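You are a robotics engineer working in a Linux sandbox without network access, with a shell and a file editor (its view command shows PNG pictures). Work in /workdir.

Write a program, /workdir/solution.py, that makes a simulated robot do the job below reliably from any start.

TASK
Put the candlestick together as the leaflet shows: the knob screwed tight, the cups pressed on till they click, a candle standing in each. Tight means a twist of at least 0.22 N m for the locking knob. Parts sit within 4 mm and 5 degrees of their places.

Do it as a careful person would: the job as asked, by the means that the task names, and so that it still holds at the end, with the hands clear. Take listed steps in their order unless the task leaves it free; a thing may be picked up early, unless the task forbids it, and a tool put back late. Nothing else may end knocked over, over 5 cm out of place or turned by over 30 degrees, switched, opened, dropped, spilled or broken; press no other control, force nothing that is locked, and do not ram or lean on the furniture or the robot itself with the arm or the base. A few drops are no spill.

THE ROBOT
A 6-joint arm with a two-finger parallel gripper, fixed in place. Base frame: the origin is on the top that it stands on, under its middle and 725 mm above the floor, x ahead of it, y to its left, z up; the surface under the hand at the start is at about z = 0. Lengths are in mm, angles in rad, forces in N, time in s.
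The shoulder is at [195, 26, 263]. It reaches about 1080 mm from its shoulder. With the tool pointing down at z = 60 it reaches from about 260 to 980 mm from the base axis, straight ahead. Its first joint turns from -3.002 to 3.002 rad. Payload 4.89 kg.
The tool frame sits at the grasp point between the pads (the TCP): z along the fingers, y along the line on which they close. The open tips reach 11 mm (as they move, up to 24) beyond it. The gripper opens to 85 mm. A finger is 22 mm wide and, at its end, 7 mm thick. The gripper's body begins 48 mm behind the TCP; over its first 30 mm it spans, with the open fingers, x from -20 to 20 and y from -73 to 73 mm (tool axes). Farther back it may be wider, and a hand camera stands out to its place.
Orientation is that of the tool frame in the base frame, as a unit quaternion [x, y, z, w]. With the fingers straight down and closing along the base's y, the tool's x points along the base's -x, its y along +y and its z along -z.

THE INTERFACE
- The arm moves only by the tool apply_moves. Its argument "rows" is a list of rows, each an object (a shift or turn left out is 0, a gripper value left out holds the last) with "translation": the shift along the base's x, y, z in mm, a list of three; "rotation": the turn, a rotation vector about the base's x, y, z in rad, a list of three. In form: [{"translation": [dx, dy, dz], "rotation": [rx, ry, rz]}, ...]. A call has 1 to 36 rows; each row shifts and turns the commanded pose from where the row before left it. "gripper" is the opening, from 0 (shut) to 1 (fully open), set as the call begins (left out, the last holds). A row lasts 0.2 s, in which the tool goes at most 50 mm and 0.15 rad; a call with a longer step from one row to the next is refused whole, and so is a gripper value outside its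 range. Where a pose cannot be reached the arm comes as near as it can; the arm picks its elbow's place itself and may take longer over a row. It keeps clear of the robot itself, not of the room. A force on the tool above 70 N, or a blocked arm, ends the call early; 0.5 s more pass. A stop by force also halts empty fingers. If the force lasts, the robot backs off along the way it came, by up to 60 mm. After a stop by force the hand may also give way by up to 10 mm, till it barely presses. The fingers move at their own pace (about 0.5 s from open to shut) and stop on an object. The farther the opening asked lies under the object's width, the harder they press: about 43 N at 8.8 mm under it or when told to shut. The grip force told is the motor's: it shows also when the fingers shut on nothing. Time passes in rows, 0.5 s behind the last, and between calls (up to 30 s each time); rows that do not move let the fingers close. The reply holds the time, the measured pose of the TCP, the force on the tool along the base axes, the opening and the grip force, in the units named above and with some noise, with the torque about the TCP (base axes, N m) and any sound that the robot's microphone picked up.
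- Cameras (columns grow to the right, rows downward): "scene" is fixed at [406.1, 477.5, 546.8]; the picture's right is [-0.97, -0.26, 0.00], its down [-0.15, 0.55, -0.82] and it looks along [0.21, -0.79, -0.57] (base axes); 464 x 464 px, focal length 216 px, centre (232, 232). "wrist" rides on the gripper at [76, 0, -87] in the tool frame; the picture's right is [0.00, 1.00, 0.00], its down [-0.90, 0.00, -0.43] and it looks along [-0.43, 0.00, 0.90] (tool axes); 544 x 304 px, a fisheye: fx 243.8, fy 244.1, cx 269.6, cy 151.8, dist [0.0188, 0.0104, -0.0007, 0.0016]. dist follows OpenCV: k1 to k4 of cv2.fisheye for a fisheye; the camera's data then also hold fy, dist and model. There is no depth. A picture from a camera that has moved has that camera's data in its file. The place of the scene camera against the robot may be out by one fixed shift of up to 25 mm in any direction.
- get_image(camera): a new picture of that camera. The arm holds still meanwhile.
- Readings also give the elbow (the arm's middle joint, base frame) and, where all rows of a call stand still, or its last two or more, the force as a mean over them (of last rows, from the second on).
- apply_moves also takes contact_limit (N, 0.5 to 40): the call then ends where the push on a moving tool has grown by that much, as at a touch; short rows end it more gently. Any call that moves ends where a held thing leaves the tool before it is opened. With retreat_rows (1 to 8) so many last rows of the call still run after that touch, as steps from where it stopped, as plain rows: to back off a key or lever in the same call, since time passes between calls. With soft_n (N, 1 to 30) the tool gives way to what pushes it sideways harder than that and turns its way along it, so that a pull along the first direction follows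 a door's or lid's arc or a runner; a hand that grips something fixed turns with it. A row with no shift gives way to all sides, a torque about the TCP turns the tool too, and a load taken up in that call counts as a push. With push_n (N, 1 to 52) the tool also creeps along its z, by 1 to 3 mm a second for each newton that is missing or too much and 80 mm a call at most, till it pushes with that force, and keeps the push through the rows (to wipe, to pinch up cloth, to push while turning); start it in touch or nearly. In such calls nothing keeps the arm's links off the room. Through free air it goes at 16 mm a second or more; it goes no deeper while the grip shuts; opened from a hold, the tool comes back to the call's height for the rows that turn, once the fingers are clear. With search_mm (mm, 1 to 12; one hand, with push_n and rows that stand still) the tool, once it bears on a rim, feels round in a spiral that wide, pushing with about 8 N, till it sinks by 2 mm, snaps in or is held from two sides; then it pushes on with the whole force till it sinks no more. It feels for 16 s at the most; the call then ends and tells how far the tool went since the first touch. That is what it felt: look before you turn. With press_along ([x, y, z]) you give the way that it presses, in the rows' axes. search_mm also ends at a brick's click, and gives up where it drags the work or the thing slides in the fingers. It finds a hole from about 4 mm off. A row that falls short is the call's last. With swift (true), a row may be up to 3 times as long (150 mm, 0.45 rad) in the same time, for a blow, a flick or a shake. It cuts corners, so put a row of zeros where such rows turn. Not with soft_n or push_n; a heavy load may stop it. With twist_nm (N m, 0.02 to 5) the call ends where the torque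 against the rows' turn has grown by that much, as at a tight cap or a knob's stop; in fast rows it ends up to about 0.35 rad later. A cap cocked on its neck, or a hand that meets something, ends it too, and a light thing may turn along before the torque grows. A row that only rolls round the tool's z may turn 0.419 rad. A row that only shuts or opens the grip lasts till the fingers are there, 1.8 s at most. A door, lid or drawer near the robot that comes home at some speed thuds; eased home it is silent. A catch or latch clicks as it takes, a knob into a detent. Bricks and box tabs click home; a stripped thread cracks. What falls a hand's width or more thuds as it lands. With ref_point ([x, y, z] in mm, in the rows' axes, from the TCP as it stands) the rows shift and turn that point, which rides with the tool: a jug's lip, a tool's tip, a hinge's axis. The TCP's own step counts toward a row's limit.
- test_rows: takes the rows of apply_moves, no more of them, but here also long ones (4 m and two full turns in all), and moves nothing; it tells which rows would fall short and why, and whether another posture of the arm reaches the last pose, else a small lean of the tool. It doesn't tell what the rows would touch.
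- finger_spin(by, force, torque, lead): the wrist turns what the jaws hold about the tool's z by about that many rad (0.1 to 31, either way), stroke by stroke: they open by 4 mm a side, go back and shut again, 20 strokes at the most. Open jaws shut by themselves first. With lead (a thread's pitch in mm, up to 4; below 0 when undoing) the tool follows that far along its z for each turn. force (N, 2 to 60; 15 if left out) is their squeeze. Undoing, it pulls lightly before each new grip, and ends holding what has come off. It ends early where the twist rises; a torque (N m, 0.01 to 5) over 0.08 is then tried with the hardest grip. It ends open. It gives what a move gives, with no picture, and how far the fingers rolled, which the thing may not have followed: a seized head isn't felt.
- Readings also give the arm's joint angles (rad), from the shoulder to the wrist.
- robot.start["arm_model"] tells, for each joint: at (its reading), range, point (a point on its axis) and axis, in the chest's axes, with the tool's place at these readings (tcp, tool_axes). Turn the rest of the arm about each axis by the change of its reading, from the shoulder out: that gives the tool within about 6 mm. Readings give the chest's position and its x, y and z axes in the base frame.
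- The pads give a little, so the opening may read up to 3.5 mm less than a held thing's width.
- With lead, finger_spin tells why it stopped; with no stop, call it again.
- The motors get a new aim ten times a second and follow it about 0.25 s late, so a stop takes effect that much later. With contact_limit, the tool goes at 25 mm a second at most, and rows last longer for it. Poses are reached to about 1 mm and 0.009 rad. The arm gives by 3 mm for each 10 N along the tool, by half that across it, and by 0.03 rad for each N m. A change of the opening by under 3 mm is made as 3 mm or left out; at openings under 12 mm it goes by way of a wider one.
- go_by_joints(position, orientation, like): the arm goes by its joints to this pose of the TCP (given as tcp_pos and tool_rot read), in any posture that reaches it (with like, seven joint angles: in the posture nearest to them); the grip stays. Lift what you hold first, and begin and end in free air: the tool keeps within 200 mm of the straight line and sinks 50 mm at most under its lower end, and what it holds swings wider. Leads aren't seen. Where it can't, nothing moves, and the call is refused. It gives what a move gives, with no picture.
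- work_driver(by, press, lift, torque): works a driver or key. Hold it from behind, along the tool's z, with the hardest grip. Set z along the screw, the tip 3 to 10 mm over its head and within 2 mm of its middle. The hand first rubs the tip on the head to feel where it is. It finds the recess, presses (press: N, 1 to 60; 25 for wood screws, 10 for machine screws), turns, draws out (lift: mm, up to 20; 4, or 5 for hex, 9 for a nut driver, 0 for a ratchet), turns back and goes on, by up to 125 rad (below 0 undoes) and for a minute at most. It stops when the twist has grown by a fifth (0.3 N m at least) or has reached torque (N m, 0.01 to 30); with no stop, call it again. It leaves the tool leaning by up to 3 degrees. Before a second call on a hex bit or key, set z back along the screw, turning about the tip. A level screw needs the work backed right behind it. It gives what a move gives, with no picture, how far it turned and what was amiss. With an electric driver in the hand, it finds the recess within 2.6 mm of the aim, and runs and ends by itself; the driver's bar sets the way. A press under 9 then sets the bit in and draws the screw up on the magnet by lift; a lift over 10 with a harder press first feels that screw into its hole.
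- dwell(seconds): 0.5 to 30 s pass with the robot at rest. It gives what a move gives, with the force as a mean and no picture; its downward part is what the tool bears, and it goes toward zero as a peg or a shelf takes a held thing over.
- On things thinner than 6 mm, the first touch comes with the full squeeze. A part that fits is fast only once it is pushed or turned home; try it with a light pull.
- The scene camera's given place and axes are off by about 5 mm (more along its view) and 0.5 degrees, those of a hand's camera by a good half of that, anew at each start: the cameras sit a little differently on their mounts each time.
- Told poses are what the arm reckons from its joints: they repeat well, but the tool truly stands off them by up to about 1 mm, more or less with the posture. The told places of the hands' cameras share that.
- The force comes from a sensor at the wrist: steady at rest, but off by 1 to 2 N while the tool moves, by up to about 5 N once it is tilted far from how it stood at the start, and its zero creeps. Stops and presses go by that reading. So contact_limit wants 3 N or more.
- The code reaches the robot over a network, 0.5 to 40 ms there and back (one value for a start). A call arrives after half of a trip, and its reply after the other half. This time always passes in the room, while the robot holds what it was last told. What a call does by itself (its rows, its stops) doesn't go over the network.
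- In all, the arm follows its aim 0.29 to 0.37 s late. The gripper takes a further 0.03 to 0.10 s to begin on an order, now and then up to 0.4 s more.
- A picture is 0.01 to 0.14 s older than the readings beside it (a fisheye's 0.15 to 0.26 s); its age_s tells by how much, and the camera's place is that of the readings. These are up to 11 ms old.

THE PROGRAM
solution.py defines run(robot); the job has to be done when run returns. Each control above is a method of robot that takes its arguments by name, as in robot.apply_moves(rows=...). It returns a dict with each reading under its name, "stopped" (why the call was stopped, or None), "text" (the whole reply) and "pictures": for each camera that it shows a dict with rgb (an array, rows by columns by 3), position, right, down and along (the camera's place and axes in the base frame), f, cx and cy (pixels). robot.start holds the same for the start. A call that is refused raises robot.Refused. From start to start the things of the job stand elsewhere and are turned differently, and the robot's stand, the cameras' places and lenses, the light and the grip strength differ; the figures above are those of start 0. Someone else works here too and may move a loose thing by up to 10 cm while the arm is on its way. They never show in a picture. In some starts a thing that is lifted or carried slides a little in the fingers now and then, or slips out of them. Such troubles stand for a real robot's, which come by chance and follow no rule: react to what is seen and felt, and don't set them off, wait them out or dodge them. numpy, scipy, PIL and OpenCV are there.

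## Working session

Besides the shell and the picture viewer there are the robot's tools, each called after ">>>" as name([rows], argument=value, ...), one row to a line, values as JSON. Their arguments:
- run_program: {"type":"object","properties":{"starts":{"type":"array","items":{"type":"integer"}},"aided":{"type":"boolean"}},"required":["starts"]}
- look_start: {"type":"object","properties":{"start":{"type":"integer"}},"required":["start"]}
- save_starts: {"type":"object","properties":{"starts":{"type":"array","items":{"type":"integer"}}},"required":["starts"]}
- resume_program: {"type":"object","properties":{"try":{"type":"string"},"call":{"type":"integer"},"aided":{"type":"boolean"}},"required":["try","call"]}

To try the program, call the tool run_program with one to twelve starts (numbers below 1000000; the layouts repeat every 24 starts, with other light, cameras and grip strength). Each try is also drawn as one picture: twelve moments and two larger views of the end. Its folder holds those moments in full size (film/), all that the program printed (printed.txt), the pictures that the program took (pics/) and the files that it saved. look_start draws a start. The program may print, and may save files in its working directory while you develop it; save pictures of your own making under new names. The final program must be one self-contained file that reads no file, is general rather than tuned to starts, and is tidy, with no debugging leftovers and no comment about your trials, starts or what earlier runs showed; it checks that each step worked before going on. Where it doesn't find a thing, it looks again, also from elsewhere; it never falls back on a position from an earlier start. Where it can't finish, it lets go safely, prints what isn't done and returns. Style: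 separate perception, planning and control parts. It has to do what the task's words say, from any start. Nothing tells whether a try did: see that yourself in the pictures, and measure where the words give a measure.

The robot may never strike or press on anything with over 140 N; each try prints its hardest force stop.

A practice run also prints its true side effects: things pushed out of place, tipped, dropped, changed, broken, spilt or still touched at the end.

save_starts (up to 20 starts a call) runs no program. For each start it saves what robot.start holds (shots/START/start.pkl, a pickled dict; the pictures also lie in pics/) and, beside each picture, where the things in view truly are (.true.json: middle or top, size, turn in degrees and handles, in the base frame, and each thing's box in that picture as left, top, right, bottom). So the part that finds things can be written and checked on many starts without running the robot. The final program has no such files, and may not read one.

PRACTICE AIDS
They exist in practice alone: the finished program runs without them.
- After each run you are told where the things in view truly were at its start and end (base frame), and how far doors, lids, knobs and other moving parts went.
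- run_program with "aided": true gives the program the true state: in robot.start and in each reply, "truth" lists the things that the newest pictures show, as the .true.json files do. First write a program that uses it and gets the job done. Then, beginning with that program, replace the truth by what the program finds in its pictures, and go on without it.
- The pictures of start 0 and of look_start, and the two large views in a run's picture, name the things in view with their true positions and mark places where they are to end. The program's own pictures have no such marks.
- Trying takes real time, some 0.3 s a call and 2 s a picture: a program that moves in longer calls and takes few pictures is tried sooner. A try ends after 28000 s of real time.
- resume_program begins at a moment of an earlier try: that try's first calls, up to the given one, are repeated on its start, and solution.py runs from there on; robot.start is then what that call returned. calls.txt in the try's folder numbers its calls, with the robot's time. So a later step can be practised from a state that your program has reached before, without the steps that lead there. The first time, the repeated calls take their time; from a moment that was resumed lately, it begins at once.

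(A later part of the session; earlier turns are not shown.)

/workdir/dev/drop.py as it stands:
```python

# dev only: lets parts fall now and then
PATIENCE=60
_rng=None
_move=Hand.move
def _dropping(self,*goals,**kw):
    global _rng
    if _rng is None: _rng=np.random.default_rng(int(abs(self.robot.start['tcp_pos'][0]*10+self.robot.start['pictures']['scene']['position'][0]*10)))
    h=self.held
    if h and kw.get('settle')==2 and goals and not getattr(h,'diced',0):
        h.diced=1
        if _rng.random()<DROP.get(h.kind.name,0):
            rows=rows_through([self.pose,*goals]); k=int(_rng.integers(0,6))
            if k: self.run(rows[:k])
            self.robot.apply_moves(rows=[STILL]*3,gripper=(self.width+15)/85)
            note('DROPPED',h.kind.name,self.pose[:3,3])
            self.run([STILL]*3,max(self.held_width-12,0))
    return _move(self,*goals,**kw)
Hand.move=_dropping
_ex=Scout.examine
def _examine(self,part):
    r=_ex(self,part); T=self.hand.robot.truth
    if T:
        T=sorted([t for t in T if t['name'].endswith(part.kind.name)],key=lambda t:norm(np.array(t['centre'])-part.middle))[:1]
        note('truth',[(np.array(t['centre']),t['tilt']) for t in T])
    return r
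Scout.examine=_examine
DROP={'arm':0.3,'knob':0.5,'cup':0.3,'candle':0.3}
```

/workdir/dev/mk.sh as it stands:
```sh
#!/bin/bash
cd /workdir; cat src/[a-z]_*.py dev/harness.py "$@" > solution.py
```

```bash
cd /workdir; cat src/a_geometry.py src/b_shapes.py src/c_world.py
```

```text
"""Assemble the candlestick: four arms into the foot, the knob, four cups, four candles.

Lengths are in mm and angles in rad.  A pose is a 4 x 4 matrix in the base frame.
"""
import re
from collections import deque
from dataclasses import dataclass
from functools import lru_cache
from itertools import product

import cv2
import numpy as np
from scipy.ndimage import gaussian_filter, maximum_filter
from scipy.spatial.transform import Rotation

# ======================================================================================
# Geometry
# ======================================================================================

EX, EY, UP = np.eye(3)
deg = np.radians


def frame(rotation=None, position=(0, 0, 0)):
    pose = np.eye(4)
    if rotation is not None:
        pose[:3, :3] = rotation
    pose[:3, 3] = position
    return pose


def turn(vector):
    return Rotation.from_rotvec(vector).as_matrix()


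def turn_vector(rotation):
    return Rotation.from_matrix(rotation).as_rotvec()


def upright(x, y, z=0.0, yaw=0.0):
    return frame(turn(yaw * UP), (x, y, z))


def shifted(pose, shift):
    return frame(pose[:3, :3], pose[:3, 3] + shift)


def turned(pose, vector, about=None):
    """The pose turned by a rotation vector about a point (its own origin by default)."""
    about = pose[:3, 3] if about is None else about
    rotation = turn(vector)
    return frame(rotation @ pose[:3, :3], about + rotation @ (pose[:3, 3] - about))


def inverse(pose):
    return frame(pose[:3, :3].T, -pose[:3, :3].T @ pose[:3, 3])


def carry(pose, points):
    return np.asarray(points, float) @ pose[:3, :3].T + pose[:3, 3]


def unit(vectors):
    return vectors / (np.linalg.norm(vectors, axis=-1, keepdims=True) + 1e-12)


def norm(vector):
    return float(np.linalg.norm(vector))


def wrap(angle):
    return (angle + np.pi) % (2 * np.pi) - np.pi


def bearing(vector):
    return float(np.arctan2(vector[1], vector[0]))


def level(yaw):
    return np.array([np.cos(yaw), np.sin(yaw), 0.0])


def angle_between(a, b):
    return float(np.arccos(np.clip(unit(a) @ unit(b), -1, 1)))


def alike(first, second, distance):
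    """Whether two poses are within a distance of each other and turned much the same."""
    return norm(first[:3, 3] - second[:3, 3]) < distance and norm(first[:3, :3] - second[:3, :3]) < 0.3


def tilt_of(pose):
    return angle_between(pose[:3, 2], UP)


def straightened(pose, about=None):
    """The pose turned the shortest way so that its z points up."""
    return turned(pose, unit(np.cross(pose[:3, 2], UP)) * tilt_of(pose), about)


def pointing_down(heading, lean=0.0):
    """Tool rotation with the camera facing the heading; a lean swings the tips that way too."""
    return turn(heading * UP) @ turn(-lean * EY) @ np.diag([-1.0, 1.0, -1.0])


# ======================================================================================
# Shapes of the kit, of what stands round it, and of the hand
# ======================================================================================
# A shape tells how far points are from it.  The kit's shapes also give sample points on the
# edges that an eye may see, as rows of (point, tangent, outward direction of an outline).
# A "solid" is a pair of a shape and its pose.

FOOT_TOP, STUD_TOP = 101.0, 115.0
ARM_TOP, PEG_RADIUS = 102.0, 109.7      # an arm's frame is that of the foot it hangs in
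CUP_FLOOR = 15.2


def edge_rows(points, tangents, outward):
    points = np.atleast_2d(points)
    return np.hstack([points, np.broadcast_to(tangents, points.shape),
                      np.broadcast_to(outward, points.shape)])


def line_edge(start, end, outward=(0, 0, 0), spacing=3.0, margin=1.8):
    start, end = np.array(start, float), np.array(end, float)
    length = norm(end - start)
    count = max(1, round((length - 2 * margin) / spacing) + 1)
    along = np.linspace(margin, length - margin, count) if count > 1 else np.array([length / 2])
    tangent = (end - start) / length
    return edge_rows(start + along[:, None] * tangent, tangent, outward)


def turned_rows(rows, pose):
    """Edge samples given in a frame, expressed in the frame that holds this pose."""
    return np.c_[carry(pose, rows[:, :3]), (rows[:, 3:].reshape(-1, 3) @ pose[:3, :3].T).reshape(-1, 6)]


def box_distance(*offsets):
    """Signed distance from a box, from how far a point is beyond each pair of its faces."""
    return np.sqrt(sum(np.maximum(offset, 0) ** 2 for offset in offsets)) + np.minimum(np.max(offsets, axis=0), 0)


class Outline:
    """A closed plane outline, counter-clockwise, with a table of signed distances."""

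    def __init__(self, corners):
        self.corners = np.array(corners, float)
        sides = unit(np.roll(self.corners, -1, axis=0) - self.corners)
        self.normals = np.c_[sides[:, 1], -sides[:, 0]]
        self.sharp = (self.normals * np.roll(self.normals, 1, axis=0)).sum(1) < np.cos(deg(38))
        self.cell = max(0.25, np.ptp(self.corners, axis=0).max() / 600)
        self.low, self.high = self.corners.min(0) - 40, self.corners.max(0) + 40
        inner = np.zeros(np.ceil((self.high - self.low) / self.cell).astype(int)[::-1] + 2, np.uint8)
        cv2.fillPoly(inner, [np.round((self.corners - self.low) / self.cell).astype(np.int32)], 1)
        outside, inside = (cv2.distanceTransform(a, cv2.DIST_L2, 5) for a in (1 - inner, inner))
        self.table = (outside - inside + inner) * self.cell

    def distance(self, u, v):
        a, b = np.clip(u, self.low[0], self.high[0]), np.clip(v, self.low[1], self.high[1])
        rows, columns = ((c - low) / self.cell + 0.5 for c, low in ((b, self.low[1]), (a, self.low[0])))
        return self.table[rows.astype(int), columns.astype(int)] + np.hypot(u - a, v - b)


class Shape:
    """A shape that is spanned by its corners and has its colour above the height bare.

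    It looks the same again after a turn about z by period (0: after any turn).
    """

    def __init__(self, corners, colour=None, period=2 * np.pi, bare=-np.inf):
        self.corners, self.colour, self.period, self.bare = np.array(corners, float), colour, period, bare
        self.middle = (self.corners.min(0) + self.corners.max(0)) / 2
        self.reach = float(np.linalg.norm(self.corners - self.middle, axis=1).max()) + 1

    def holds(self, points):
        return self.distance(points) < -0.3

    def underside(self, pose):
        return float(carry(pose, self.corners)[:, 2].min())

    @lru_cache(maxsize=None)
    def filling(self, spacing):
        """Points on a grid that fill the shape."""
        axes = [np.linspace(low, high, int((high - low) / spacing) + 2)
                for low, high in zip(self.corners.min(0), self.corners.max(0))]
        points = np.stack(np.meshgrid(*[(a[1:] + a[:-1]) / 2 for a in axes]), axis=-1).reshape(-1, 3)
        return points[self.distance(points) < spacing / 4]


class Slab(Shape):
    """An outline in the x-z plane, with a thickness along y."""

    def __init__(self, corners, thickness, colour=None, period=2 * np.pi):
        self.outline, self.half = Outline(corners), thickness / 2
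        super().__init__([(x, y, z) for x, z in corners for y in (-self.half, self.half)], colour, period)

    def distance(self, points):
        return box_distance(self.outline.distance(points[..., 0], points[..., 2]), np.abs(points[..., 1]) - self.half)

    @lru_cache(maxsize=None)
    def _creases(self):
        """Edge samples with the normals of the two faces that meet there, and if sharply."""
        corners, normals = (np.insert(a, 1, 0, axis=1) for a in (self.outline.corners, self.outline.normals))
        side, creases = self.half * EY, []
        for k, (corner, following) in enumerate(zip(corners, np.roll(corners, -1, axis=0))):
            creases += [(line_edge(corner + s * side, following + s * side, spacing=3.5), normals[k], s * EY, True)
                        for s in (1, -1)]
            creases.append((line_edge(corner - side, corner + side, spacing=1.0, margin=2.0),
                            normals[k - 1], normals[k], self.outline.sharp[k]))
        counts = [len(crease[0]) for crease in creases]
        rows, *faces = zip(*creases)
        return np.vstack(rows), *(np.repeat(values, counts, axis=0) for values in faces)

    def edges(self, eye):
        rows, first, second, sharp = self._creases()
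        facing = np.array([(normals * unit(eye - rows[:, :3])).sum(1) for normals in (first, second)])
        rim = (facing.max(0) > 0.1) & (facing.min(0) <= 0)
        return np.c_[rows[:, :6], (first + second) * rim[:, None]][rim | sharp & (facing.min(0) > 0)]


class Lathe(Shape):
    """A body of revolution about z, from its (radius, z) profile; faint corners show only as outlines."""

    def __init__(self, profile, colour=None, faint=(), spacing=3.0, bare=-np.inf):
        self.profile, self.faint, self.spacing = np.array(profile, float), faint, spacing
        self.outline = Outline(profile + [(-r, z) for r, z in profile[-2:0:-1]])
        corners = [r * level(k * np.pi / 6) + z * UP for r, z in profile[1:-1] for k in range(12)]
        super().__init__(corners, colour, 0.0, bare)

    def distance(self, points):
        return self.outline.distance(np.hypot(points[..., 0], points[..., 1]), points[..., 2])

    def edges(self, eye):
        return np.vstack([part(k, eye) for k in range(1, len(self.profile) - 1) for part in (self._ring, self._flanks)])

    def _ring(self, k, eye):
        radius, z = self.profile[k]
        angles = np.linspace(0, 2 * np.pi, max(12, int(2 * np.pi * radius / self.spacing)), False)
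        radial = np.c_[np.cos(angles), np.sin(angles), 0 * angles]
        points = radius * radial + z * UP
        normals = [n[0] * radial + n[1] * UP for n in self.outline.normals[k - 1:k + 1]]
        facing = np.array([(n * unit(eye - points)).sum(1) for n in normals])
        rim = (facing.max(0) > 0) & (facing.min(0) <= 0)
        crease = (facing.min(0) > 0) & self.outline.sharp[k] & (k not in self.faint)
        tangents = np.c_[-radial[:, 1], radial[:, 0], 0 * angles]
        return edge_rows(points, tangents, (normals[0] + normals[1]) * rim[:, None])[rim | crease]

    def _flanks(self, k, eye):
        (r0, z0), (r1, z1) = self.profile[k:k + 2]
        rows = [np.zeros((0, 9))]
        if z1 - z0 > 2.4:
            cosine = (r0 + (r1 - r0) / (z1 - z0) * (eye[2] - z0)) / (norm(eye[:2]) + 1e-9)
            for side in (1, -1) if abs(cosine) < 0.9 else ():
                radial = level(bearing(eye) + side * np.arccos(cosine))
                rows.append(line_edge(r0 * radial + z0 * UP, r1 * radial + z1 * UP, radial))
        return np.vstack(rows)


class Union(Shape):
    """Several solids taken as one shape."""

    def __init__(self, solids, colour=None):
        self.solids = solids
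        super().__init__(np.vstack([carry(pose, shape.corners) for shape, pose in solids]), colour)

    def distance(self, points):
        return np.min([shape.distance(carry(inverse(pose), points)) for shape, pose in self.solids], axis=0)

    def edges(self, eye):
        return np.vstack([turned_rows(shape.edges(carry(inverse(pose), eye)), pose) for shape, pose in self.solids])


class FootShape(Shape):
    """A round plate, a neck, and a square box with a slot in each wall round the stud."""

    OUTER, INNER, SLOT, SILL, FLOOR = 28.0, 20.0, 5.5, 80.0, 50.0
    plate = Lathe([(0, 0), (72, 0), (72, 10.4), (0, 10.4)], 'black', faint=(1, 2), spacing=7.0)
    core = Lathe([(0, 10), (23, 10), (14, 25), (14, 56), (4, 56), (4, STUD_TOP), (0, STUD_TOP)])

    def __init__(self):
        a, b, g = self.OUTER, self.INNER, self.SLOT
        corners = [(a, g), (a, a), (g, a), (g, b), (b, b), (b, g)]
        quarter = np.vstack([line_edge((*p, FOOT_TOP), (*q, FOOT_TOP), spacing=2.5)
                             for p, q in zip(corners, corners[1:] + corners[:1])])
        self.top = np.vstack([turned_rows(quarter, upright(0, 0, 0, k * np.pi / 2)) for k in range(4)])
        super().__init__(np.vstack([self.plate.corners, self.core.corners]), 'black', np.pi / 2)

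    def distance(self, points):
        x, y, z = np.abs(points[..., 0]), np.abs(points[..., 1]), points[..., 2]
        box = box_distance(x - self.OUTER, y - self.OUTER, np.maximum(self.FLOOR - z, z - FOOT_TOP))
        hollow = np.maximum(np.minimum(self.INNER - np.maximum(x, y), z - self.FLOOR - 6),
                            np.minimum(self.SLOT - np.minimum(x, y), z - self.SILL))
        return np.min([np.maximum(box, hollow), self.plate.distance(points), self.core.distance(points)], axis=0)

    def edges(self, eye):
        return np.vstack([self.top, self.plate.edges(eye)])


class HandShape(Shape):
    """What the fingers and their links hide from the hand's camera, a little oversize."""

    def __init__(self, width):
        self.half, self.tip = width / 2, tip_reach(width)
        super().__init__(list(product((-21, 21), (-self.half - 62, self.half + 62), (-75, self.tip + 2))))

    def holds(self, points):
        x, y, back = np.abs(points[..., 0]), np.abs(points[..., 1]), self.tip - points[..., 2]
        pads = (x < 12.5) & (y > self.half - 1.2) & (y < self.half + 10 + 0.25 * back) & (back > -1.5) & (back < 45)
        gap = min(self.half - 1.2, 9)
        inner = np.interp(back, [36, 52, 71, 72], [self.half - 1.2, max(self.half - 8, gap), gap, -1])
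        outer = np.interp(back, [36, 52, 100], [self.half + 30, self.half + 42, 75])
        return pads | (x < 21) & (y > inner) & (y < outer) & (back > 36) & (back < 100)

    def distance(self, points):
        return np.where(self.holds(points), -1.0, 10.0)


class Beyond(Shape):
    """All the space outside an outline on the table, from a little way beyond it."""

    def __init__(self, corners):
        self.outline = Outline(corners)
        super().__init__([(-1e4, -1e4, 0), (1e4, 1e4, 0)])

    def distance(self, points):
        return 30 - self.outline.distance(points[..., 0], points[..., 1])


def tip_reach(width):
    """How far the finger tips lie beyond the TCP at this opening."""
    return 24.0 - 13.0 * (max(width, 0.0) / 85.0) ** 2.2


@lru_cache(maxsize=None)
def hand_shape(width):
    return HandShape(width)


def block(length, width, height, colour=None):
    return Slab([(-length / 2, 0), (length / 2, 0), (length / 2, height), (-length / 2, height)], width, colour, np.pi)


def post(radius, height, colour=None):
    return Lathe([(0, 0), (radius, 0), (radius, height), (0, height)], colour)


FOOT = FootShape()
ARM = Union([(Slab([(10.5, 58), (19.5, 58), (19.5, 80), (28.5, 80), (28.5, 58), (85, 58), (98, 61), (108, 68),
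                    (115, 78), (119, 90), (120, 96), (120, 102), (100, 102), (97.3, 91.5), (95, 85.5), (90.5, 81.3),
                    (84, 79.5), (58, 79.5), (52, 81), (47.5, 84.7), (44.3, 92), (41.5, 102), (10.5, 102)], 10.0),
              np.eye(4)),
             (Lathe([(0, 101), (4, 101), (4, 112.3), (3, 114), (0, 114)], faint=(1, 2, 3), spacing=1.6),
              upright(110, 0))], 'blue')
KNOB = Lathe([(0, 0), (23, 0), (23, 3.9), (11.6, 3.9), (11.6, 13), (16.2, 17.5), (16.2, 33), (10.8, 39.1), (0, 39.1)],
             'red', faint=(3, 5), bare=12.5)
CUP = Lathe([(0, 0), (7.5, 0), (7.5, 12), (19.8, 15.6), (19.8, 16.4), (13, 15.3), (13, 33), (13.4, 34.9),
             (11.5, 35.2), (11, 32), (11, CUP_FLOOR), (0, CUP_FLOOR)], 'yellow', faint=(2, 4, 5, 9, 10))
CANDLE = Lathe([(0, 0), (8.6, 0), (10.1, 3.3), (10.2, 81), (9.2, 85.5), (7, 92), (4.5, 94.5), (1.5, 96), (0, 96)], 'yellow')

ARM_RACK, CANDLE_RACK, CUP_RACK = block(120, 165, 22, 'rack'), block(200, 60, 28, 'wood'), block(220, 54, 14, 'wood')
MUG = post(55, 110, 'teal')
LEAFLET = Union([(Slab([(-98, 0), (-80, 0), (70, 265), (52, 265)], 420), np.eye(4)),       # the sheet faces -x
                 (Slab([(-98, 0), (100, 0), (100, 265), (52, 265)], 340), np.eye(4))])
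WALL = Slab([(170, 0), (400, 0), (400, 1200), (170, 1200)], 900)        # in the leaflet's frame
STAND = [(block(300, 444, 33), upright(0, 0, 68)), (post(80, 330), upright(60, 0)), (post(45, 900), upright(-95, -165))]


# ======================================================================================
# The kit, and what is believed about the table
# ======================================================================================

PAD_HALF = 11.0


@dataclass(eq=False)
class Grip:
    pose: np.ndarray      # the tool in the part's frame
    width: float
    cost: float
    family: tuple         # shared by grips that differ only by a turn about a round part's axis


def grips(x, height, width, depths, pitches, spins=None, cost=0.0, centred=False):
    """Grips round an upright line through x, with the pads above a height or centred on it.

    The tips pass the line by one of the depths, of which the first is the best.
    """
    found = []
    for (rank, depth), pitch in product(enumerate(depths), pitches):
        rise = 0.0 if centred else depth * np.cos(deg(pitch)) + PAD_HALF * abs(np.sin(deg(pitch)))
        for spin in range(0, 360, 15) if spins is None else spins:
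            rotation = pointing_down(deg(spin), deg(pitch))
            pose = frame(rotation, (x, 0, height + rise) + (depth - tip_reach(width)) * rotation[:, 2])
            found.append(Grip(pose, width, cost + 8 * rank ** 2 + 0.4 * abs(pitch) + 6 * bool(pitch),
                              (x, depth, pitch, spins and spin, width)))
    return found


def corner_grips(x, height, width, cost):
    """Grips across an upright of an arm that lies flat: a corner of each pad reaches down beside it."""
    found = []
    for spin, side, pitch in product((90, 270), (1, -1), (45, 50, 55, 60, 65)):
        rotation = pointing_down(deg(spin), side * deg(pitch))
        corner = rotation @ (-side * PAD_HALF, 0, tip_reach(width))
        pose = frame(rotation, (x, 3.6 * np.sign(rotation[1, 2]), height) - corner)
        found.append(Grip(pose, width, cost + 0.5 * abs(pitch - 55), (x, side * pitch, spin)))
    return found


def flat_grips(x, height, slant, width, cost):
    """Grips from above across a limb of an arm that lies flat; the jaws close at a slant to the arm's length."""
    found, across = [], turn(deg(slant) * EY) @ EX
    for side, face, pitch, depth in product((1, -1), (1, -1), (0, 15, -15, 30, -30), (3.4, 0.0)):
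        jaws, down = side * across, face * EY
        rotation = turn(deg(pitch) * across) @ np.c_[np.cross(jaws, down), jaws, down]
        back = tip_reach(width) + (PAD_HALF * abs(np.sin(deg(pitch))) - depth) / np.cos(deg(pitch))
        found.append(Grip(frame(rotation, (x, 0, height) - back * rotation[:, 2]), width,
                          cost + abs(pitch) + 10 * (3.4 - depth), (x, slant, side, face, pitch, depth)))
    return found


@dataclass(eq=False, repr=False)
class Kind:
    name: str
    shape: Shape
    grips: list
    rests: tuple          # the tilts in which it can lie on the table
    holder: Shape         # the rack that it comes in ...
    raised: float         # ... and the height of its underside there
    carrier: 'Kind'       # what it is mounted on; None for the foot
    seats: list           # its places, each in the frame of its carrier
    entry: float          # how far above its seat it first meets the carrier
    slack: float          # how far above its seat it may stop when it has entered
    hover: float          # how far above its seat both can be seen well
    most_lean: float      # how far the hand may lean in mounting it


PITCHES = range(-80, 81, 10)
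STEEP = [side * pitch for side in (1, -1) for pitch in range(60, 141, 10)]      # for a part that is on its side or head
ARMS = Kind('arm', ARM,
            [grip for x, spin in product((45, 55, 66), (0, 180))
             for grip in grips(x, 70.5, 10.0, (20,), range(-40, 41, 10), (spin,), 0.6 * (x - 45) + spin / 15)]
            + grips(28, 81.5, 35.0, (5, 2), range(-50, 51, 10), (90, 270))
            + corner_grips(27, 96, 33.0, 60) + corner_grips(109.5, 98, 21.0, 70)
            + flat_grips(70, 68.75, 90, 21.5, 30) + flat_grips(99.3, 74.6, 38, 22.0, 70)
            + flat_grips(108.3, 92, 14, 21.0, 80) + flat_grips(27, 92, 0, 33.0, 80),
            (deg(90), deg(-90)), ARM_RACK, 12.0, None, [upright(0, 0, 0, k * np.pi / 2) for k in range(4)],
            entry=44, slack=4.5, hover=66, most_lean=deg(32))
KNOBS = Kind('knob', KNOB, grips(0, 13.5, 32.3, (11, 6, 2), PITCHES) + grips(0, 2.0, 46.0, (9,), STEEP, cost=60, centred=True),
             (deg(103), deg(180)), None, 0.0, None, [upright(0, 0, ARM_TOP)],
             entry=14, slack=11, hover=45, most_lean=deg(6))
CUPS = Kind('cup', CUP, grips(0, 17.4, 26.9, (10, 5, 2), PITCHES) + grips(0, 15.0, 39.0, (9,), STEEP, cost=60, centred=True),
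            (deg(50), deg(107), deg(180)), CUP_RACK, 14.0, ARMS, [upright(PEG_RADIUS, 0, ARM_TOP + 0.5)] * 4,
            entry=15, slack=4.5, hover=52, most_lean=deg(23))
CANDLES = Kind('candle', CANDLE,
               grips(0, 42.5, 19.8, (20, 8, 0), PITCHES) + grips(0, 35.0, 19.8, (15, 0), STEEP, cost=90, centred=True),
               (deg(90),), CANDLE_RACK, 6.0, CUPS, [upright(0, 0, CUP_FLOOR)] * 4,
               entry=21, slack=5, hover=55, most_lean=deg(62))
KINDS = ARMS, KNOBS, CUPS, CANDLES      # in the leaflet's order


def resting(shape, place, yaw=0.0, tilt=0.0, height=0.0, spin=0.0):
    """The pose of a shape that is rolled by tilt, has its middle over a place and its underside at a height."""
    rotation = turn(yaw * UP) @ turn(tilt * EX) @ turn(spin * UP)
    middle = rotation @ shape.middle
    return frame(rotation, (place[0] - middle[0], place[1] - middle[1], height - shape.underside(frame(rotation))))


@dataclass(eq=False)
class Part:
    kind: Kind
    pose: np.ndarray
    sure: bool = True     # False while only its rough place is known

    @property
    def solid(self):
        return self.kind.shape, self.pose

    @property
    def middle(self):
        return carry(self.pose, self.kind.shape.middle)


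class World:
    """Where the fixtures, the foot, the loose parts and the mounted parts are believed to be."""

    def __init__(self):
        self.fixtures = {}      # shape: pose
        self.holders = {}       # shape: pose
        self.foot = None
        self.loose = []
        self.mounted = {}       # (kind, index): pose in the foot's frame
        self.chart = None       # the last view of the whole table
        self.beyond = None      # the space outside the table as seen so far, where a wall may stand

    def widen_table(self, places):
        known = self.beyond.outline.corners if self.beyond else [(-90, -220), (250, -220), (250, 150), (-90, 150)]
        self.beyond = Beyond(cv2.convexHull(np.vstack([known, places]).astype(np.float32))[:, 0])

    def placed(self, kind, index):
        """The solid of a mounted part, or of the foot."""
        return (FOOT, self.foot) if kind is None else (kind.shape, self.foot @ self.mounted[kind, index])

    def seat(self, kind, index):
        return straightened(self.placed(kind.carrier, index)[1] @ kind.seats[index])

    def move_foot(self, pose):
        """Put the foot at this pose, and all that is mounted right on its seat."""
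        self.foot = pose
        for place in self.mounted:
            self.mounted[place] = inverse(pose) @ self.seat(*place)

    def free_seats(self, kind):
        return [index for index in range(len(kind.seats)) if (kind, index) not in self.mounted]

    def due(self):
        """The kind of part that is to be mounted next."""
        return next((kind for kind in KINDS if self.free_seats(kind)), None)

    def loose_parts(self, kind):
        return [part for part in self.loose if part.kind is kind]

    def forget(self, *parts):
        self.loose = [part for part in self.loose if part not in parts]

    def surroundings(self):
        return STAND + list(self.fixtures.items())

    def candlestick(self, left_out=()):
        """The solids of the foot and of what is mounted, but for a (kind, index) place."""
        places = [] if self.foot is None else [(None, 0), *self.mounted]
        return [self.placed(*place) for place in places if place != left_out]

    def solids(self, *left_out):
        """All that is known, but for some loose parts."""
        return (self.surroundings() + list(self.holders.items()) + self.candlestick()
                + [part.solid for part in self.loose if part not in left_out])

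    def obstacles(self, *left_out):
        """All that the arm has to keep clear of, but for some loose parts."""
        return self.solids(*left_out) + ([(self.beyond, np.eye(4))] if self.beyond else [])

    def neighbours(self, part, reach):
        """The other loose parts within reach of this one, nearest first."""
        near = [other for other in self.loose if other is not part and norm(other.middle - part.middle) < reach]
        return sorted(near, key=lambda other: norm(other.middle - part.middle))
```

```bash
cd /workdir; dev/mk.sh dev/drop.py; cat src/d_camera.py src/e_chart.py
```

```text
# ======================================================================================
# Perception: pictures, and fitting shapes to them
# ======================================================================================

CAMERA_AT = np.array([76.3, 0.0, -86.3])
CAMERA_PITCH = deg(25.5)
CAMERA_MOUNT = frame(turn(-CAMERA_PITCH * EY) @ turn(np.pi / 2 * UP), CAMERA_AT)
MOUNT_DOUBT = np.array([3.0, 3.0, 5.0, 0.008, 0.008, 0.008])


def sample(image, pixels):
    """Image values at (column, row) positions of any leading shape."""
    pixels = np.asarray(pixels, np.float32)
    flat = pixels.reshape(-1, 2)
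    padded = np.vstack([flat, np.zeros((-len(flat) % 512 + 512, 2), np.float32)]).reshape(-1, 512, 2)
    values = cv2.remap(image, padded, None, cv2.INTER_LINEAR, borderMode=cv2.BORDER_REPLICATE)
    return values.reshape(-1, *image.shape[2:])[:len(flat)].reshape(*pixels.shape[:-1], *image.shape[2:])


def ramp(values, low, high):
    return np.clip((values - low) / (high - low), 0, 1)


def tones_of(image):
    """Red over green, green over blue, and green, as logarithms."""
    red, green, blue = np.moveaxis(np.log(image + 4), -1, 0)
    return np.stack([red - green, green - blue, green], axis=-1)


def colour_maps(tones):
    """How much each pixel looks like each material, from its tones against the table's hue."""
    a, b, light = np.moveaxis(tones, -1, 0)
    table = ramp(np.hypot(a - 0.01, 0.7 * (b - 0.01)), 0.075, 0.045)
    light = light - np.median(light[table > 0.5] if table.sum() > 500 else light)
    blue = ramp(-a - b, 0.36, 0.58) * ramp(-b, 0.15, 0.25) * ramp(light, 0.25, 0.0)
    red = ramp(a - np.abs(b), 0.2, 0.4)
    yellow = ramp(b - 0.8 * a, 0.14, 0.3) * ramp(b, 0.1, 0.2)
    wood = ramp(a, 0.07, 0.13) * (1 - yellow) * (1 - red)
    grey = ramp(-a - b, 0.55, 0.35)
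    return {'table': table * ramp(light, -1.2, -0.8), 'blue': blue, 'red': red, 'yellow': yellow, 'wood': wood,
            'rack': np.maximum(wood, blue), 'teal': ramp(-a - np.abs(b), 0.15, 0.3),
            'black': grey * ramp(-a - b, 0.08, 0.15) * ramp(light, -0.3, -0.5),
            'paper': grey * ramp(-a - b, 0.04, 0.09) * ramp(light, -0.3, -0.05)}


class Optics:
    """What has been learnt about one camera: its mounting error and the table's hue in it."""

    def __init__(self):
        self.error = np.eye(4)
        self.cast = np.zeros(3, np.float32)

    def learn_cast(self, views, centre):
        """Take the commonest hue on the table round this point as the table's."""
        points = np.array([(centre[0] + x, centre[1] + y, 0.0) for x, y in product(range(-240, 241, 12), repeat=2)])
        hues = np.vstack([tones_of(sample(view.smooth, view.project(points[view.sees(points)])))[:, :2]
                          for view in views])
        company = (np.linalg.norm(hues[::4, None] - hues[::4], axis=2) < 0.03).sum(1)
        common = hues[::4][company.argmax()]
        self.cast[:2] = np.median(hues[np.linalg.norm(hues - common, axis=1) < 0.05], axis=0)


class View:
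    """One picture with its camera; a wrist picture also knows the tool's pose and opening."""

    def __init__(self, picture, optics, width=None):
        self.optics = optics
        self.rgb = np.asarray(picture['rgb'])
        axes = np.array([picture['right'], picture['down'], picture['along']], float).T
        self.told = frame(Rotation.from_matrix(axes).as_matrix(), picture['position'])
        self.focal = np.array([picture['f'], picture.get('fy', picture['f'])], float)
        self.centre = np.array([picture['cx'], picture['cy']], float)
        self.fisheye = picture.get('model') == 'fisheye'
        self.distortion = np.r_[np.asarray(picture.get('dist', np.zeros(4)))[3::-1], 1.0]
        self.smooth = cv2.GaussianBlur(self.rgb.astype(np.float32), (0, 0), 0.7)
        self.tool = self.told @ inverse(CAMERA_MOUNT)
        self.own_parts = [] if width is None else [(hand_shape(round(width)), self.tool)]
        self._colours = None

    @property
    def pose(self):
        return self.told @ self.optics.error

    @property
    def eye(self):
        return self.pose[:3, 3]

    def lens(self, local):
        """Pixels of points that are given in the camera's axes."""
        radius = np.hypot(local[..., 0], local[..., 1]) + 1e-9
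        angle = np.arctan2(radius, local[..., 2])
        if self.fisheye:
            angle = np.minimum(angle, 1.7)
            bent = angle * np.polyval(self.distortion, angle ** 2)
        else:
            bent = np.tan(np.minimum(angle, 1.5))
        return local[..., :2] * (bent / radius)[..., None] * self.focal + self.centre

    def project(self, points):
        return self.lens(carry(inverse(self.pose), points))

    def in_frame(self, pixels, margin=3):
        rows, columns = self.rgb.shape[:2]
        inside = (pixels > margin).all(-1) & (pixels < [columns - 1 - margin, rows - 1 - margin]).all(-1)
        if self.fisheye:
            inside &= np.linalg.norm(pixels - self.centre, axis=-1) < columns / 2 - 6
        return inside

    def hidden(self, points, solids):
        """Which points have the hand or one of the (shape, pose) solids in front of them."""
        hidden = np.zeros(len(points), bool)
        rays, ranges = unit(self.eye - points), np.linalg.norm(self.eye - points, axis=1)
        for shape, pose in self.own_parts + list(solids):
            offset = carry(pose, shape.middle) - points
            nearest = (offset * rays).sum(1)
            near = np.flatnonzero((np.linalg.norm(offset - nearest[:, None] * rays, axis=1) < shape.reach) & ~hidden)
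            steps = nearest[near, None] + np.arange(-shape.reach, shape.reach, max(1.2, shape.reach ** 2 / 12000))
            ray, step = np.nonzero((steps > 0.8) & (steps < ranges[near, None] - 20))
            if len(ray):
                probes = points[near[ray]] + steps[ray, step, None] * rays[near[ray]]
                hidden[near[ray[shape.holds(carry(inverse(pose), probes))]]] = True
        return hidden

    def sees(self, points, solids=()):
        seen = self.in_frame(self.project(points))
        seen[seen] = ~self.hidden(points[seen], solids)
        return seen

    def cover(self, mask, solids):
        """Clear the pixels that the solids take up in a mask of the picture's size."""
        for shape, pose in solids:
            spacing = max(3, round(shape.reach / 25))
            points = carry(pose, shape.filling(spacing))
            pixels = self.project(points)
            radii = 1 + 0.75 * spacing * self.focal[0] / np.maximum(np.linalg.norm(points - self.eye, axis=1), 30)
            near = (np.abs(pixels - self.centre) < self.centre + 20).all(1)
            for pixel, radius in zip(np.round(pixels[near]).astype(int).tolist(), radii[near].round().astype(int).tolist()):
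                cv2.circle(mask, pixel, radius, 0, -1)

    def field(self):
        """A mask of the pixels that show the room."""
        mask = self.in_frame(np.dstack(np.indices(self.rgb.shape[:2])[::-1])).astype(np.float32)
        self.cover(mask, self.own_parts)
        return mask

    def colour(self, name):
        if self._colours is None:
            self._colours = colour_maps(tones_of(self.smooth) - self.optics.cast)
        return self._colours[name]


class Edges:
    """The edge samples of a shape that one view can see."""

    def __init__(self, view, shape, pose, others=()):
        rows = shape.edges(carry(inverse(pose), view.eye))
        points = carry(pose, rows[:, :3])
        pixels = view.project(points)
        tangents = view.project(points + rows[:, 3:6] @ pose[:3, :3].T) - pixels
        scale = view.focal[0] / np.linalg.norm(points - view.eye, axis=1)
        keep = view.in_frame(pixels) & (np.linalg.norm(tangents, axis=1) > 0.25 * scale) & (points[:, 2] > -3)
        keep[keep] = ~view.hidden(points[keep], [(shape, pose), *others])
        self.view, self.colour, self.local, self.pixels = view, shape.colour, rows[keep, :3], pixels[keep]
        self.normals = unit(tangents[keep]) @ np.array([[0.0, 1.0], [-1.0, 0.0]])
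        outward = view.project(points[keep] + rows[keep, 6:] @ pose[:3, :3].T) - self.pixels
        self.outline = rows[keep, 6:].any(1)
        self.normals[(outward * self.normals).sum(1) < 0] *= -1

    def find(self, window):
        """Look across each sample for a colour step; sets targets and found."""
        offsets = np.arange(-window - 1, window + 1.01, 0.25)
        across = self.pixels[:, None] + offsets[:, None] * self.normals[:, None]
        along = self.normals[:, None, ::-1] * [1, -1]
        profile = sum(sample(self.view.smooth, across + k * along) for k in (-1, 0, 1)) / 3
        step = np.linalg.norm(profile[:, 4:] - profile[:, :-4], axis=2)
        offsets, before, here, after = offsets[3:-3], step[:, :-2], step[:, 1:-1], step[:, 2:]
        merit = np.where((here >= before) & (here > after), here * np.exp(-0.5 * (offsets / window) ** 2), 0)
        inner, outer = (sample(self.view.colour(self.colour), across[:, 3:-3] + k * self.normals[:, None]) for k in (-2, 2))
        ending = self.outline[:, None] * np.maximum(inner - outer, 0) * (window > 2.5)
        best = np.arange(len(merit)), (merit * (1 + 3 * ending)).argmax(1)
        curve = np.minimum(before[best] - 2 * here[best] + after[best], -1e-6)
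        self.offsets = offsets[best[1]] + np.clip(0.125 * (before[best] - after[best]) / curve, -0.2, 0.2)
        self.targets = self.pixels + self.offsets[:, None] * self.normals
        self.strength = np.clip((merit[best] - 2.5) / 9, 0, 1)
        return self

    def tints(self):
        """How much the picture has the shape's colour just inside its outline."""
        return sample(self.view.colour(self.colour), (self.pixels - 1.8 * self.normals)[self.outline])

    def linearise(self, pose, pivot):
        """Misses in pixels, and their rates by a (shift, turn) of the shape and of the camera."""
        camera = self.view.pose
        points = carry(pose, self.local)
        local = carry(inverse(camera), points)
        pixels = self.view.lens(local)
        rate = np.stack([((self.view.lens(local + 0.01 * e) - pixels) * self.normals).sum(1) / 0.01
                         for e in np.eye(3)], axis=1)
        world = rate @ camera[:3, :3].T
        misses = ((self.targets - pixels) * self.normals).sum(1)
        return misses, np.c_[world, np.cross(points - pivot, world)], -np.c_[rate, np.cross(local, rate)]


@dataclass
class Fit:
    pose: np.ndarray
    quality: float    # the share of edge samples that lie on an edge, lessened where the colour is wrong


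def best_of(fits):
    return max(fits, key=lambda fit: fit.quality)


def fit_shape(shape, pose, views, doubt, others=(), windows=(4, 2.5, 1.5, 1.5), axes=None,
              pivot=None, calibrate=False):
    """Fit a shape's pose to the edges in the views.

    doubt gives the prior spread of the shift along and the turn about the given axes (the
    base's by default) at the pivot.  With calibrate, the camera's mounting is fitted too.
    """
    basis = np.kron(np.eye(2), np.eye(3) if axes is None else axes)
    pivot = shape.middle if pivot is None else pivot
    spread = np.r_[doubt, MOUNT_DOUBT if calibrate else np.zeros(6)] + 1e-6
    optics = views[0].optics
    total = np.r_[np.zeros(6), optics.error[:3, 3], turn_vector(optics.error[:3, :3])] * calibrate
    for window in windows:
        edges = [Edges(view, shape, pose, others).find(window) for view in views]
        strength = np.concatenate([e.strength for e in edges])
        if len(strength) < 8:
            return Fit(pose, 0.0)
        for scale in (window / 2, window / 4, window / 4, window / 5):
            about = carry(pose, pivot)
            misses, by_shape, by_camera = map(np.concatenate, zip(*(e.linearise(pose, about) for e in edges)))
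            rates = np.c_[by_shape @ basis, by_camera] * spread
            weights = strength / (1 + (misses / scale) ** 2) / 0.7 ** 2
            step = spread * np.linalg.solve(rates.T @ (rates * weights[:, None]) + np.eye(12),
                                            rates.T @ (weights * misses) - total / spread)
            total += step
            move = basis @ step[:6]
            pose = shifted(turned(pose, move[3:], about), move[:3])
            if calibrate:
                optics.error = optics.error @ frame(turn(step[9:]), step[6:9])
    share = np.sum((np.abs(misses) < 0.8) & (strength > 0.1)) / (len(misses) + 4)
    tints = np.concatenate([e.tints() for e in edges])
    return Fit(pose, float(share * ramp(tints.sum() / (len(tints) + 1), 0.05, 0.35)))


def best_fit(shape, guesses, views, doubt, others=(), windows=(8, 5, 3, 2), **options):
    """Try each guess, and polish those that come out best."""
    fits = sorted((fit_shape(shape, guess, views, doubt, others, windows, **options) for guess in guesses),
                  key=lambda fit: -fit.quality)
    return best_of(fit_shape(shape, fit.pose, views, doubt, others, (2.5, 1.5, 1.5), **options) for fit in fits[:3])


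def calibrate_on_foot(views, guess):
    """Fit the hand camera's mounting, and the foot's pose, to views of the foot from several sides."""
    plate = fit_shape(FOOT.plate, guess, views, [10, 10, 0.3, 0, 0, 0], [(post(40, FOOT_TOP), guess)],
                      (20, 14, 8, 5, 3, 2), calibrate=True)
    guesses = [turned(plate.pose, deg(yaw) * UP) for yaw in range(0, 90, 9)]
    rough = best_fit(FOOT, guesses, views, [2, 2, 0.1, 0, 0, 0.1], windows=(6, 4, 3))
    return fit_shape(FOOT, rough.pose, views, [3, 3, 0.3, 0, 0, 0.1], windows=(6, 4, 3, 2, 1.5, 1.5), calibrate=True)


# ======================================================================================
# Perception: the table from above
# ======================================================================================

class Chart:
    """Maps of each colour at chosen heights over the table, merged from several views."""

    CELL = 5.0
    X, Y = np.meshgrid(np.arange(-350.0, 1150, CELL), np.arange(-1150.0, 600, CELL))

    def __init__(self, views, covered=()):
        self.views, self.blocking = views, list(covered)
        self.masks = [view.field() for view in views]
        self.cover(covered)

    def cover(self, solids):
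        """Leave known solids out of all that is looked for from now on."""
        self._layers = {}
        for view, mask in zip(self.views, self.masks):
            view.cover(mask, solids)

    def layer(self, colour, z):
        """How much the cells at this height have the colour; near views count most."""
        if (colour, z) not in self._layers:
            points = np.dstack([self.X, self.Y, np.full_like(self.X, z)])
            total, weight = 0.0, 0.05
            for view, mask in zip(self.views, self.masks):
                pixels = view.project(points).astype(np.float32)
                sharpness = np.minimum(500 / np.linalg.norm(points - view.eye, axis=2), 1.3).astype(np.float32) ** 3
                seen = cv2.remap(mask, pixels, None, cv2.INTER_NEAREST) * sharpness
                total += seen * cv2.remap(view.colour(colour), pixels, None, cv2.INTER_LINEAR)
                weight += seen
            self._layers[colour, z] = (total / weight) ** 2
        return self._layers[colour, z]

    def bare_table(self):
        """The places (x, y) of the cells in broad stretches of bare table."""
        bare = cv2.morphologyEx((self.layer('table', 0) > 0.3).astype(np.uint8), cv2.MORPH_OPEN, np.ones((13, 13))) > 0
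        return np.c_[self.X[bare], self.Y[bare]]

    def _match(self, shape, pose):
        """For each cell: how well the shape's colour fills the shape there and ends at its sides."""
        gap = max(1, round(0.07 * shape.reach / self.CELL))
        offsets = self.CELL * np.arange(-(shape.reach // self.CELL + 3 * gap + 1), shape.reach // self.CELL + 3 * gap + 2)
        x, y = np.meshgrid(offsets, offsets)
        low, top = (f(carry(pose, shape.corners)[:, 2]) for f in (np.min, np.max))
        scores = []
        for z in 4 * np.round(np.arange(top - 5, low + min(8, (top - low) / 3), -max(12, (top - low) / 5)) / 4):
            inner = shape.distance(carry(inverse(pose), np.dstack([x, y, np.full_like(x, z)]))) < self.CELL / 3
            near, far = (cv2.dilate(inner.astype(np.uint8), cv2.getStructuringElement(cv2.MORPH_ELLIPSE, (k, k)))
                         for k in (2 * gap + 1, 6 * gap + 1))
            if inner.any():
                kernel = inner / inner.sum() - (far - near) / float((far - near).sum())
                scores.append((inner.sum() ** 0.5, cv2.filter2D(self.layer(shape.colour, z), -1, kernel.astype(np.float32))))
        return sum(weight * score for weight, score in scores) / sum(weight for weight, _ in scores)

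    def spot(self, shape, tilt=0.0, height=0.0, least=0.2):
        """(score, pose) of the places where the shape seems to rest in this way, best first."""
        period = shape.period if tilt == 0 else 2 * np.pi
        yaws = np.arange(0, max(period, 1e-3), max(deg(5), 5 / shape.reach))
        best, which = np.full(self.X.shape, -1.0), np.zeros(self.X.shape)
        for yaw in yaws:
            score = self._match(shape, resting(shape, (0, 0), yaw, tilt, height))
            which[score > best] = yaw
            best = np.maximum(best, score)
        peaks = zip(*np.nonzero((best == maximum_filter(best, 9)) & (best > least)))
        return sorted(((float(best[at]), resting(shape, (self.X[at], self.Y[at]), which[at], tilt, height))
                       for at in peaks), key=lambda found: -found[0])


def find_leaflet(chart):
    """The pose in which the leaflet's sheet covers the most paper and its margin the least, or None."""
    foot, top = np.array([-97.0, 0, 0]), np.array([53.0, 0, 262])
    steps = np.r_[-0.07, -0.02, 0.02, np.linspace(0.07, 0.93, 6), 0.98, 1.02, 1.07]
    across, up = (a.reshape(-1, 1) for a in np.meshgrid(steps, steps))
    points = foot + up * (top - foot) + (across - 0.5) * 420 * EY
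    points[up[:, 0] < 0] = points[up[:, 0] < 0] * [1, 1, 0] - 10 * EX
    inner = ((np.abs(across - 0.5) < 0.5) & (np.abs(up - 0.5) < 0.5))[:, 0]
    papers = [cv2.morphologyEx(view.colour('paper'), cv2.MORPH_CLOSE, np.ones((5, 5))) for view in chart.views]

    def scores(places):
        cosine, sine = np.cos(places[:, 2:]), np.sin(places[:, 2:])
        world = np.dstack([places[:, :1] + cosine * points[:, 0] - sine * points[:, 1],
                           places[:, 1:2] + sine * points[:, 0] + cosine * points[:, 1], 0 * sine + points[:, 2]])
        fronts = unit(np.c_[-cosine, -sine, np.full_like(sine, (top - foot)[0] / top[2])])
        total = 0.0
        for view, mask, paper in zip(chart.views, chart.masks, papers):
            values = sample(np.dstack([(paper - 0.3) * mask, paper * mask]), view.project(world))
            squarely = np.maximum((fronts * unit(view.eye - world.mean(1))).sum(1), 0)
            total += squarely * values[:, inner, 0].mean(1) - 0.5 * values[:, ~inner, 1].mean(1)
        return total

    def best_near(heading):
        cells = random.choice(odds.size, 1500, p=odds / odds.sum())
        places = np.c_[chart.X.ravel()[cells], chart.Y.ravel()[cells], random.normal(heading, 0.3, len(cells))]
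        for spread in (60, 40, 25, 15, 8, 4):
            best = places[np.argsort(-scores(places))[:spread]]
            places = np.vstack([best, np.repeat(best, 900 // spread, axis=0)])
            places[spread:] += random.normal(0, spread, (len(places) - spread, 3)) * [1, 1, 0.004]
        return places[scores(places).argmax()]

    random = np.random.default_rng(0)
    odds = chart.layer('paper', 128).ravel().astype(float) + 1e-9
    finalists = np.array([best_near(k * np.pi / 4) for k in range(8)])
    x, y, yaw = finalists[scores(finalists).argmax()]
    note('leaflet scores', scores(finalists), np.degrees(wrap(finalists[:, 2])).round())  #DEV
    return upright(x, y, 0, yaw) if scores(finalists).max() > 0.1 else None
```

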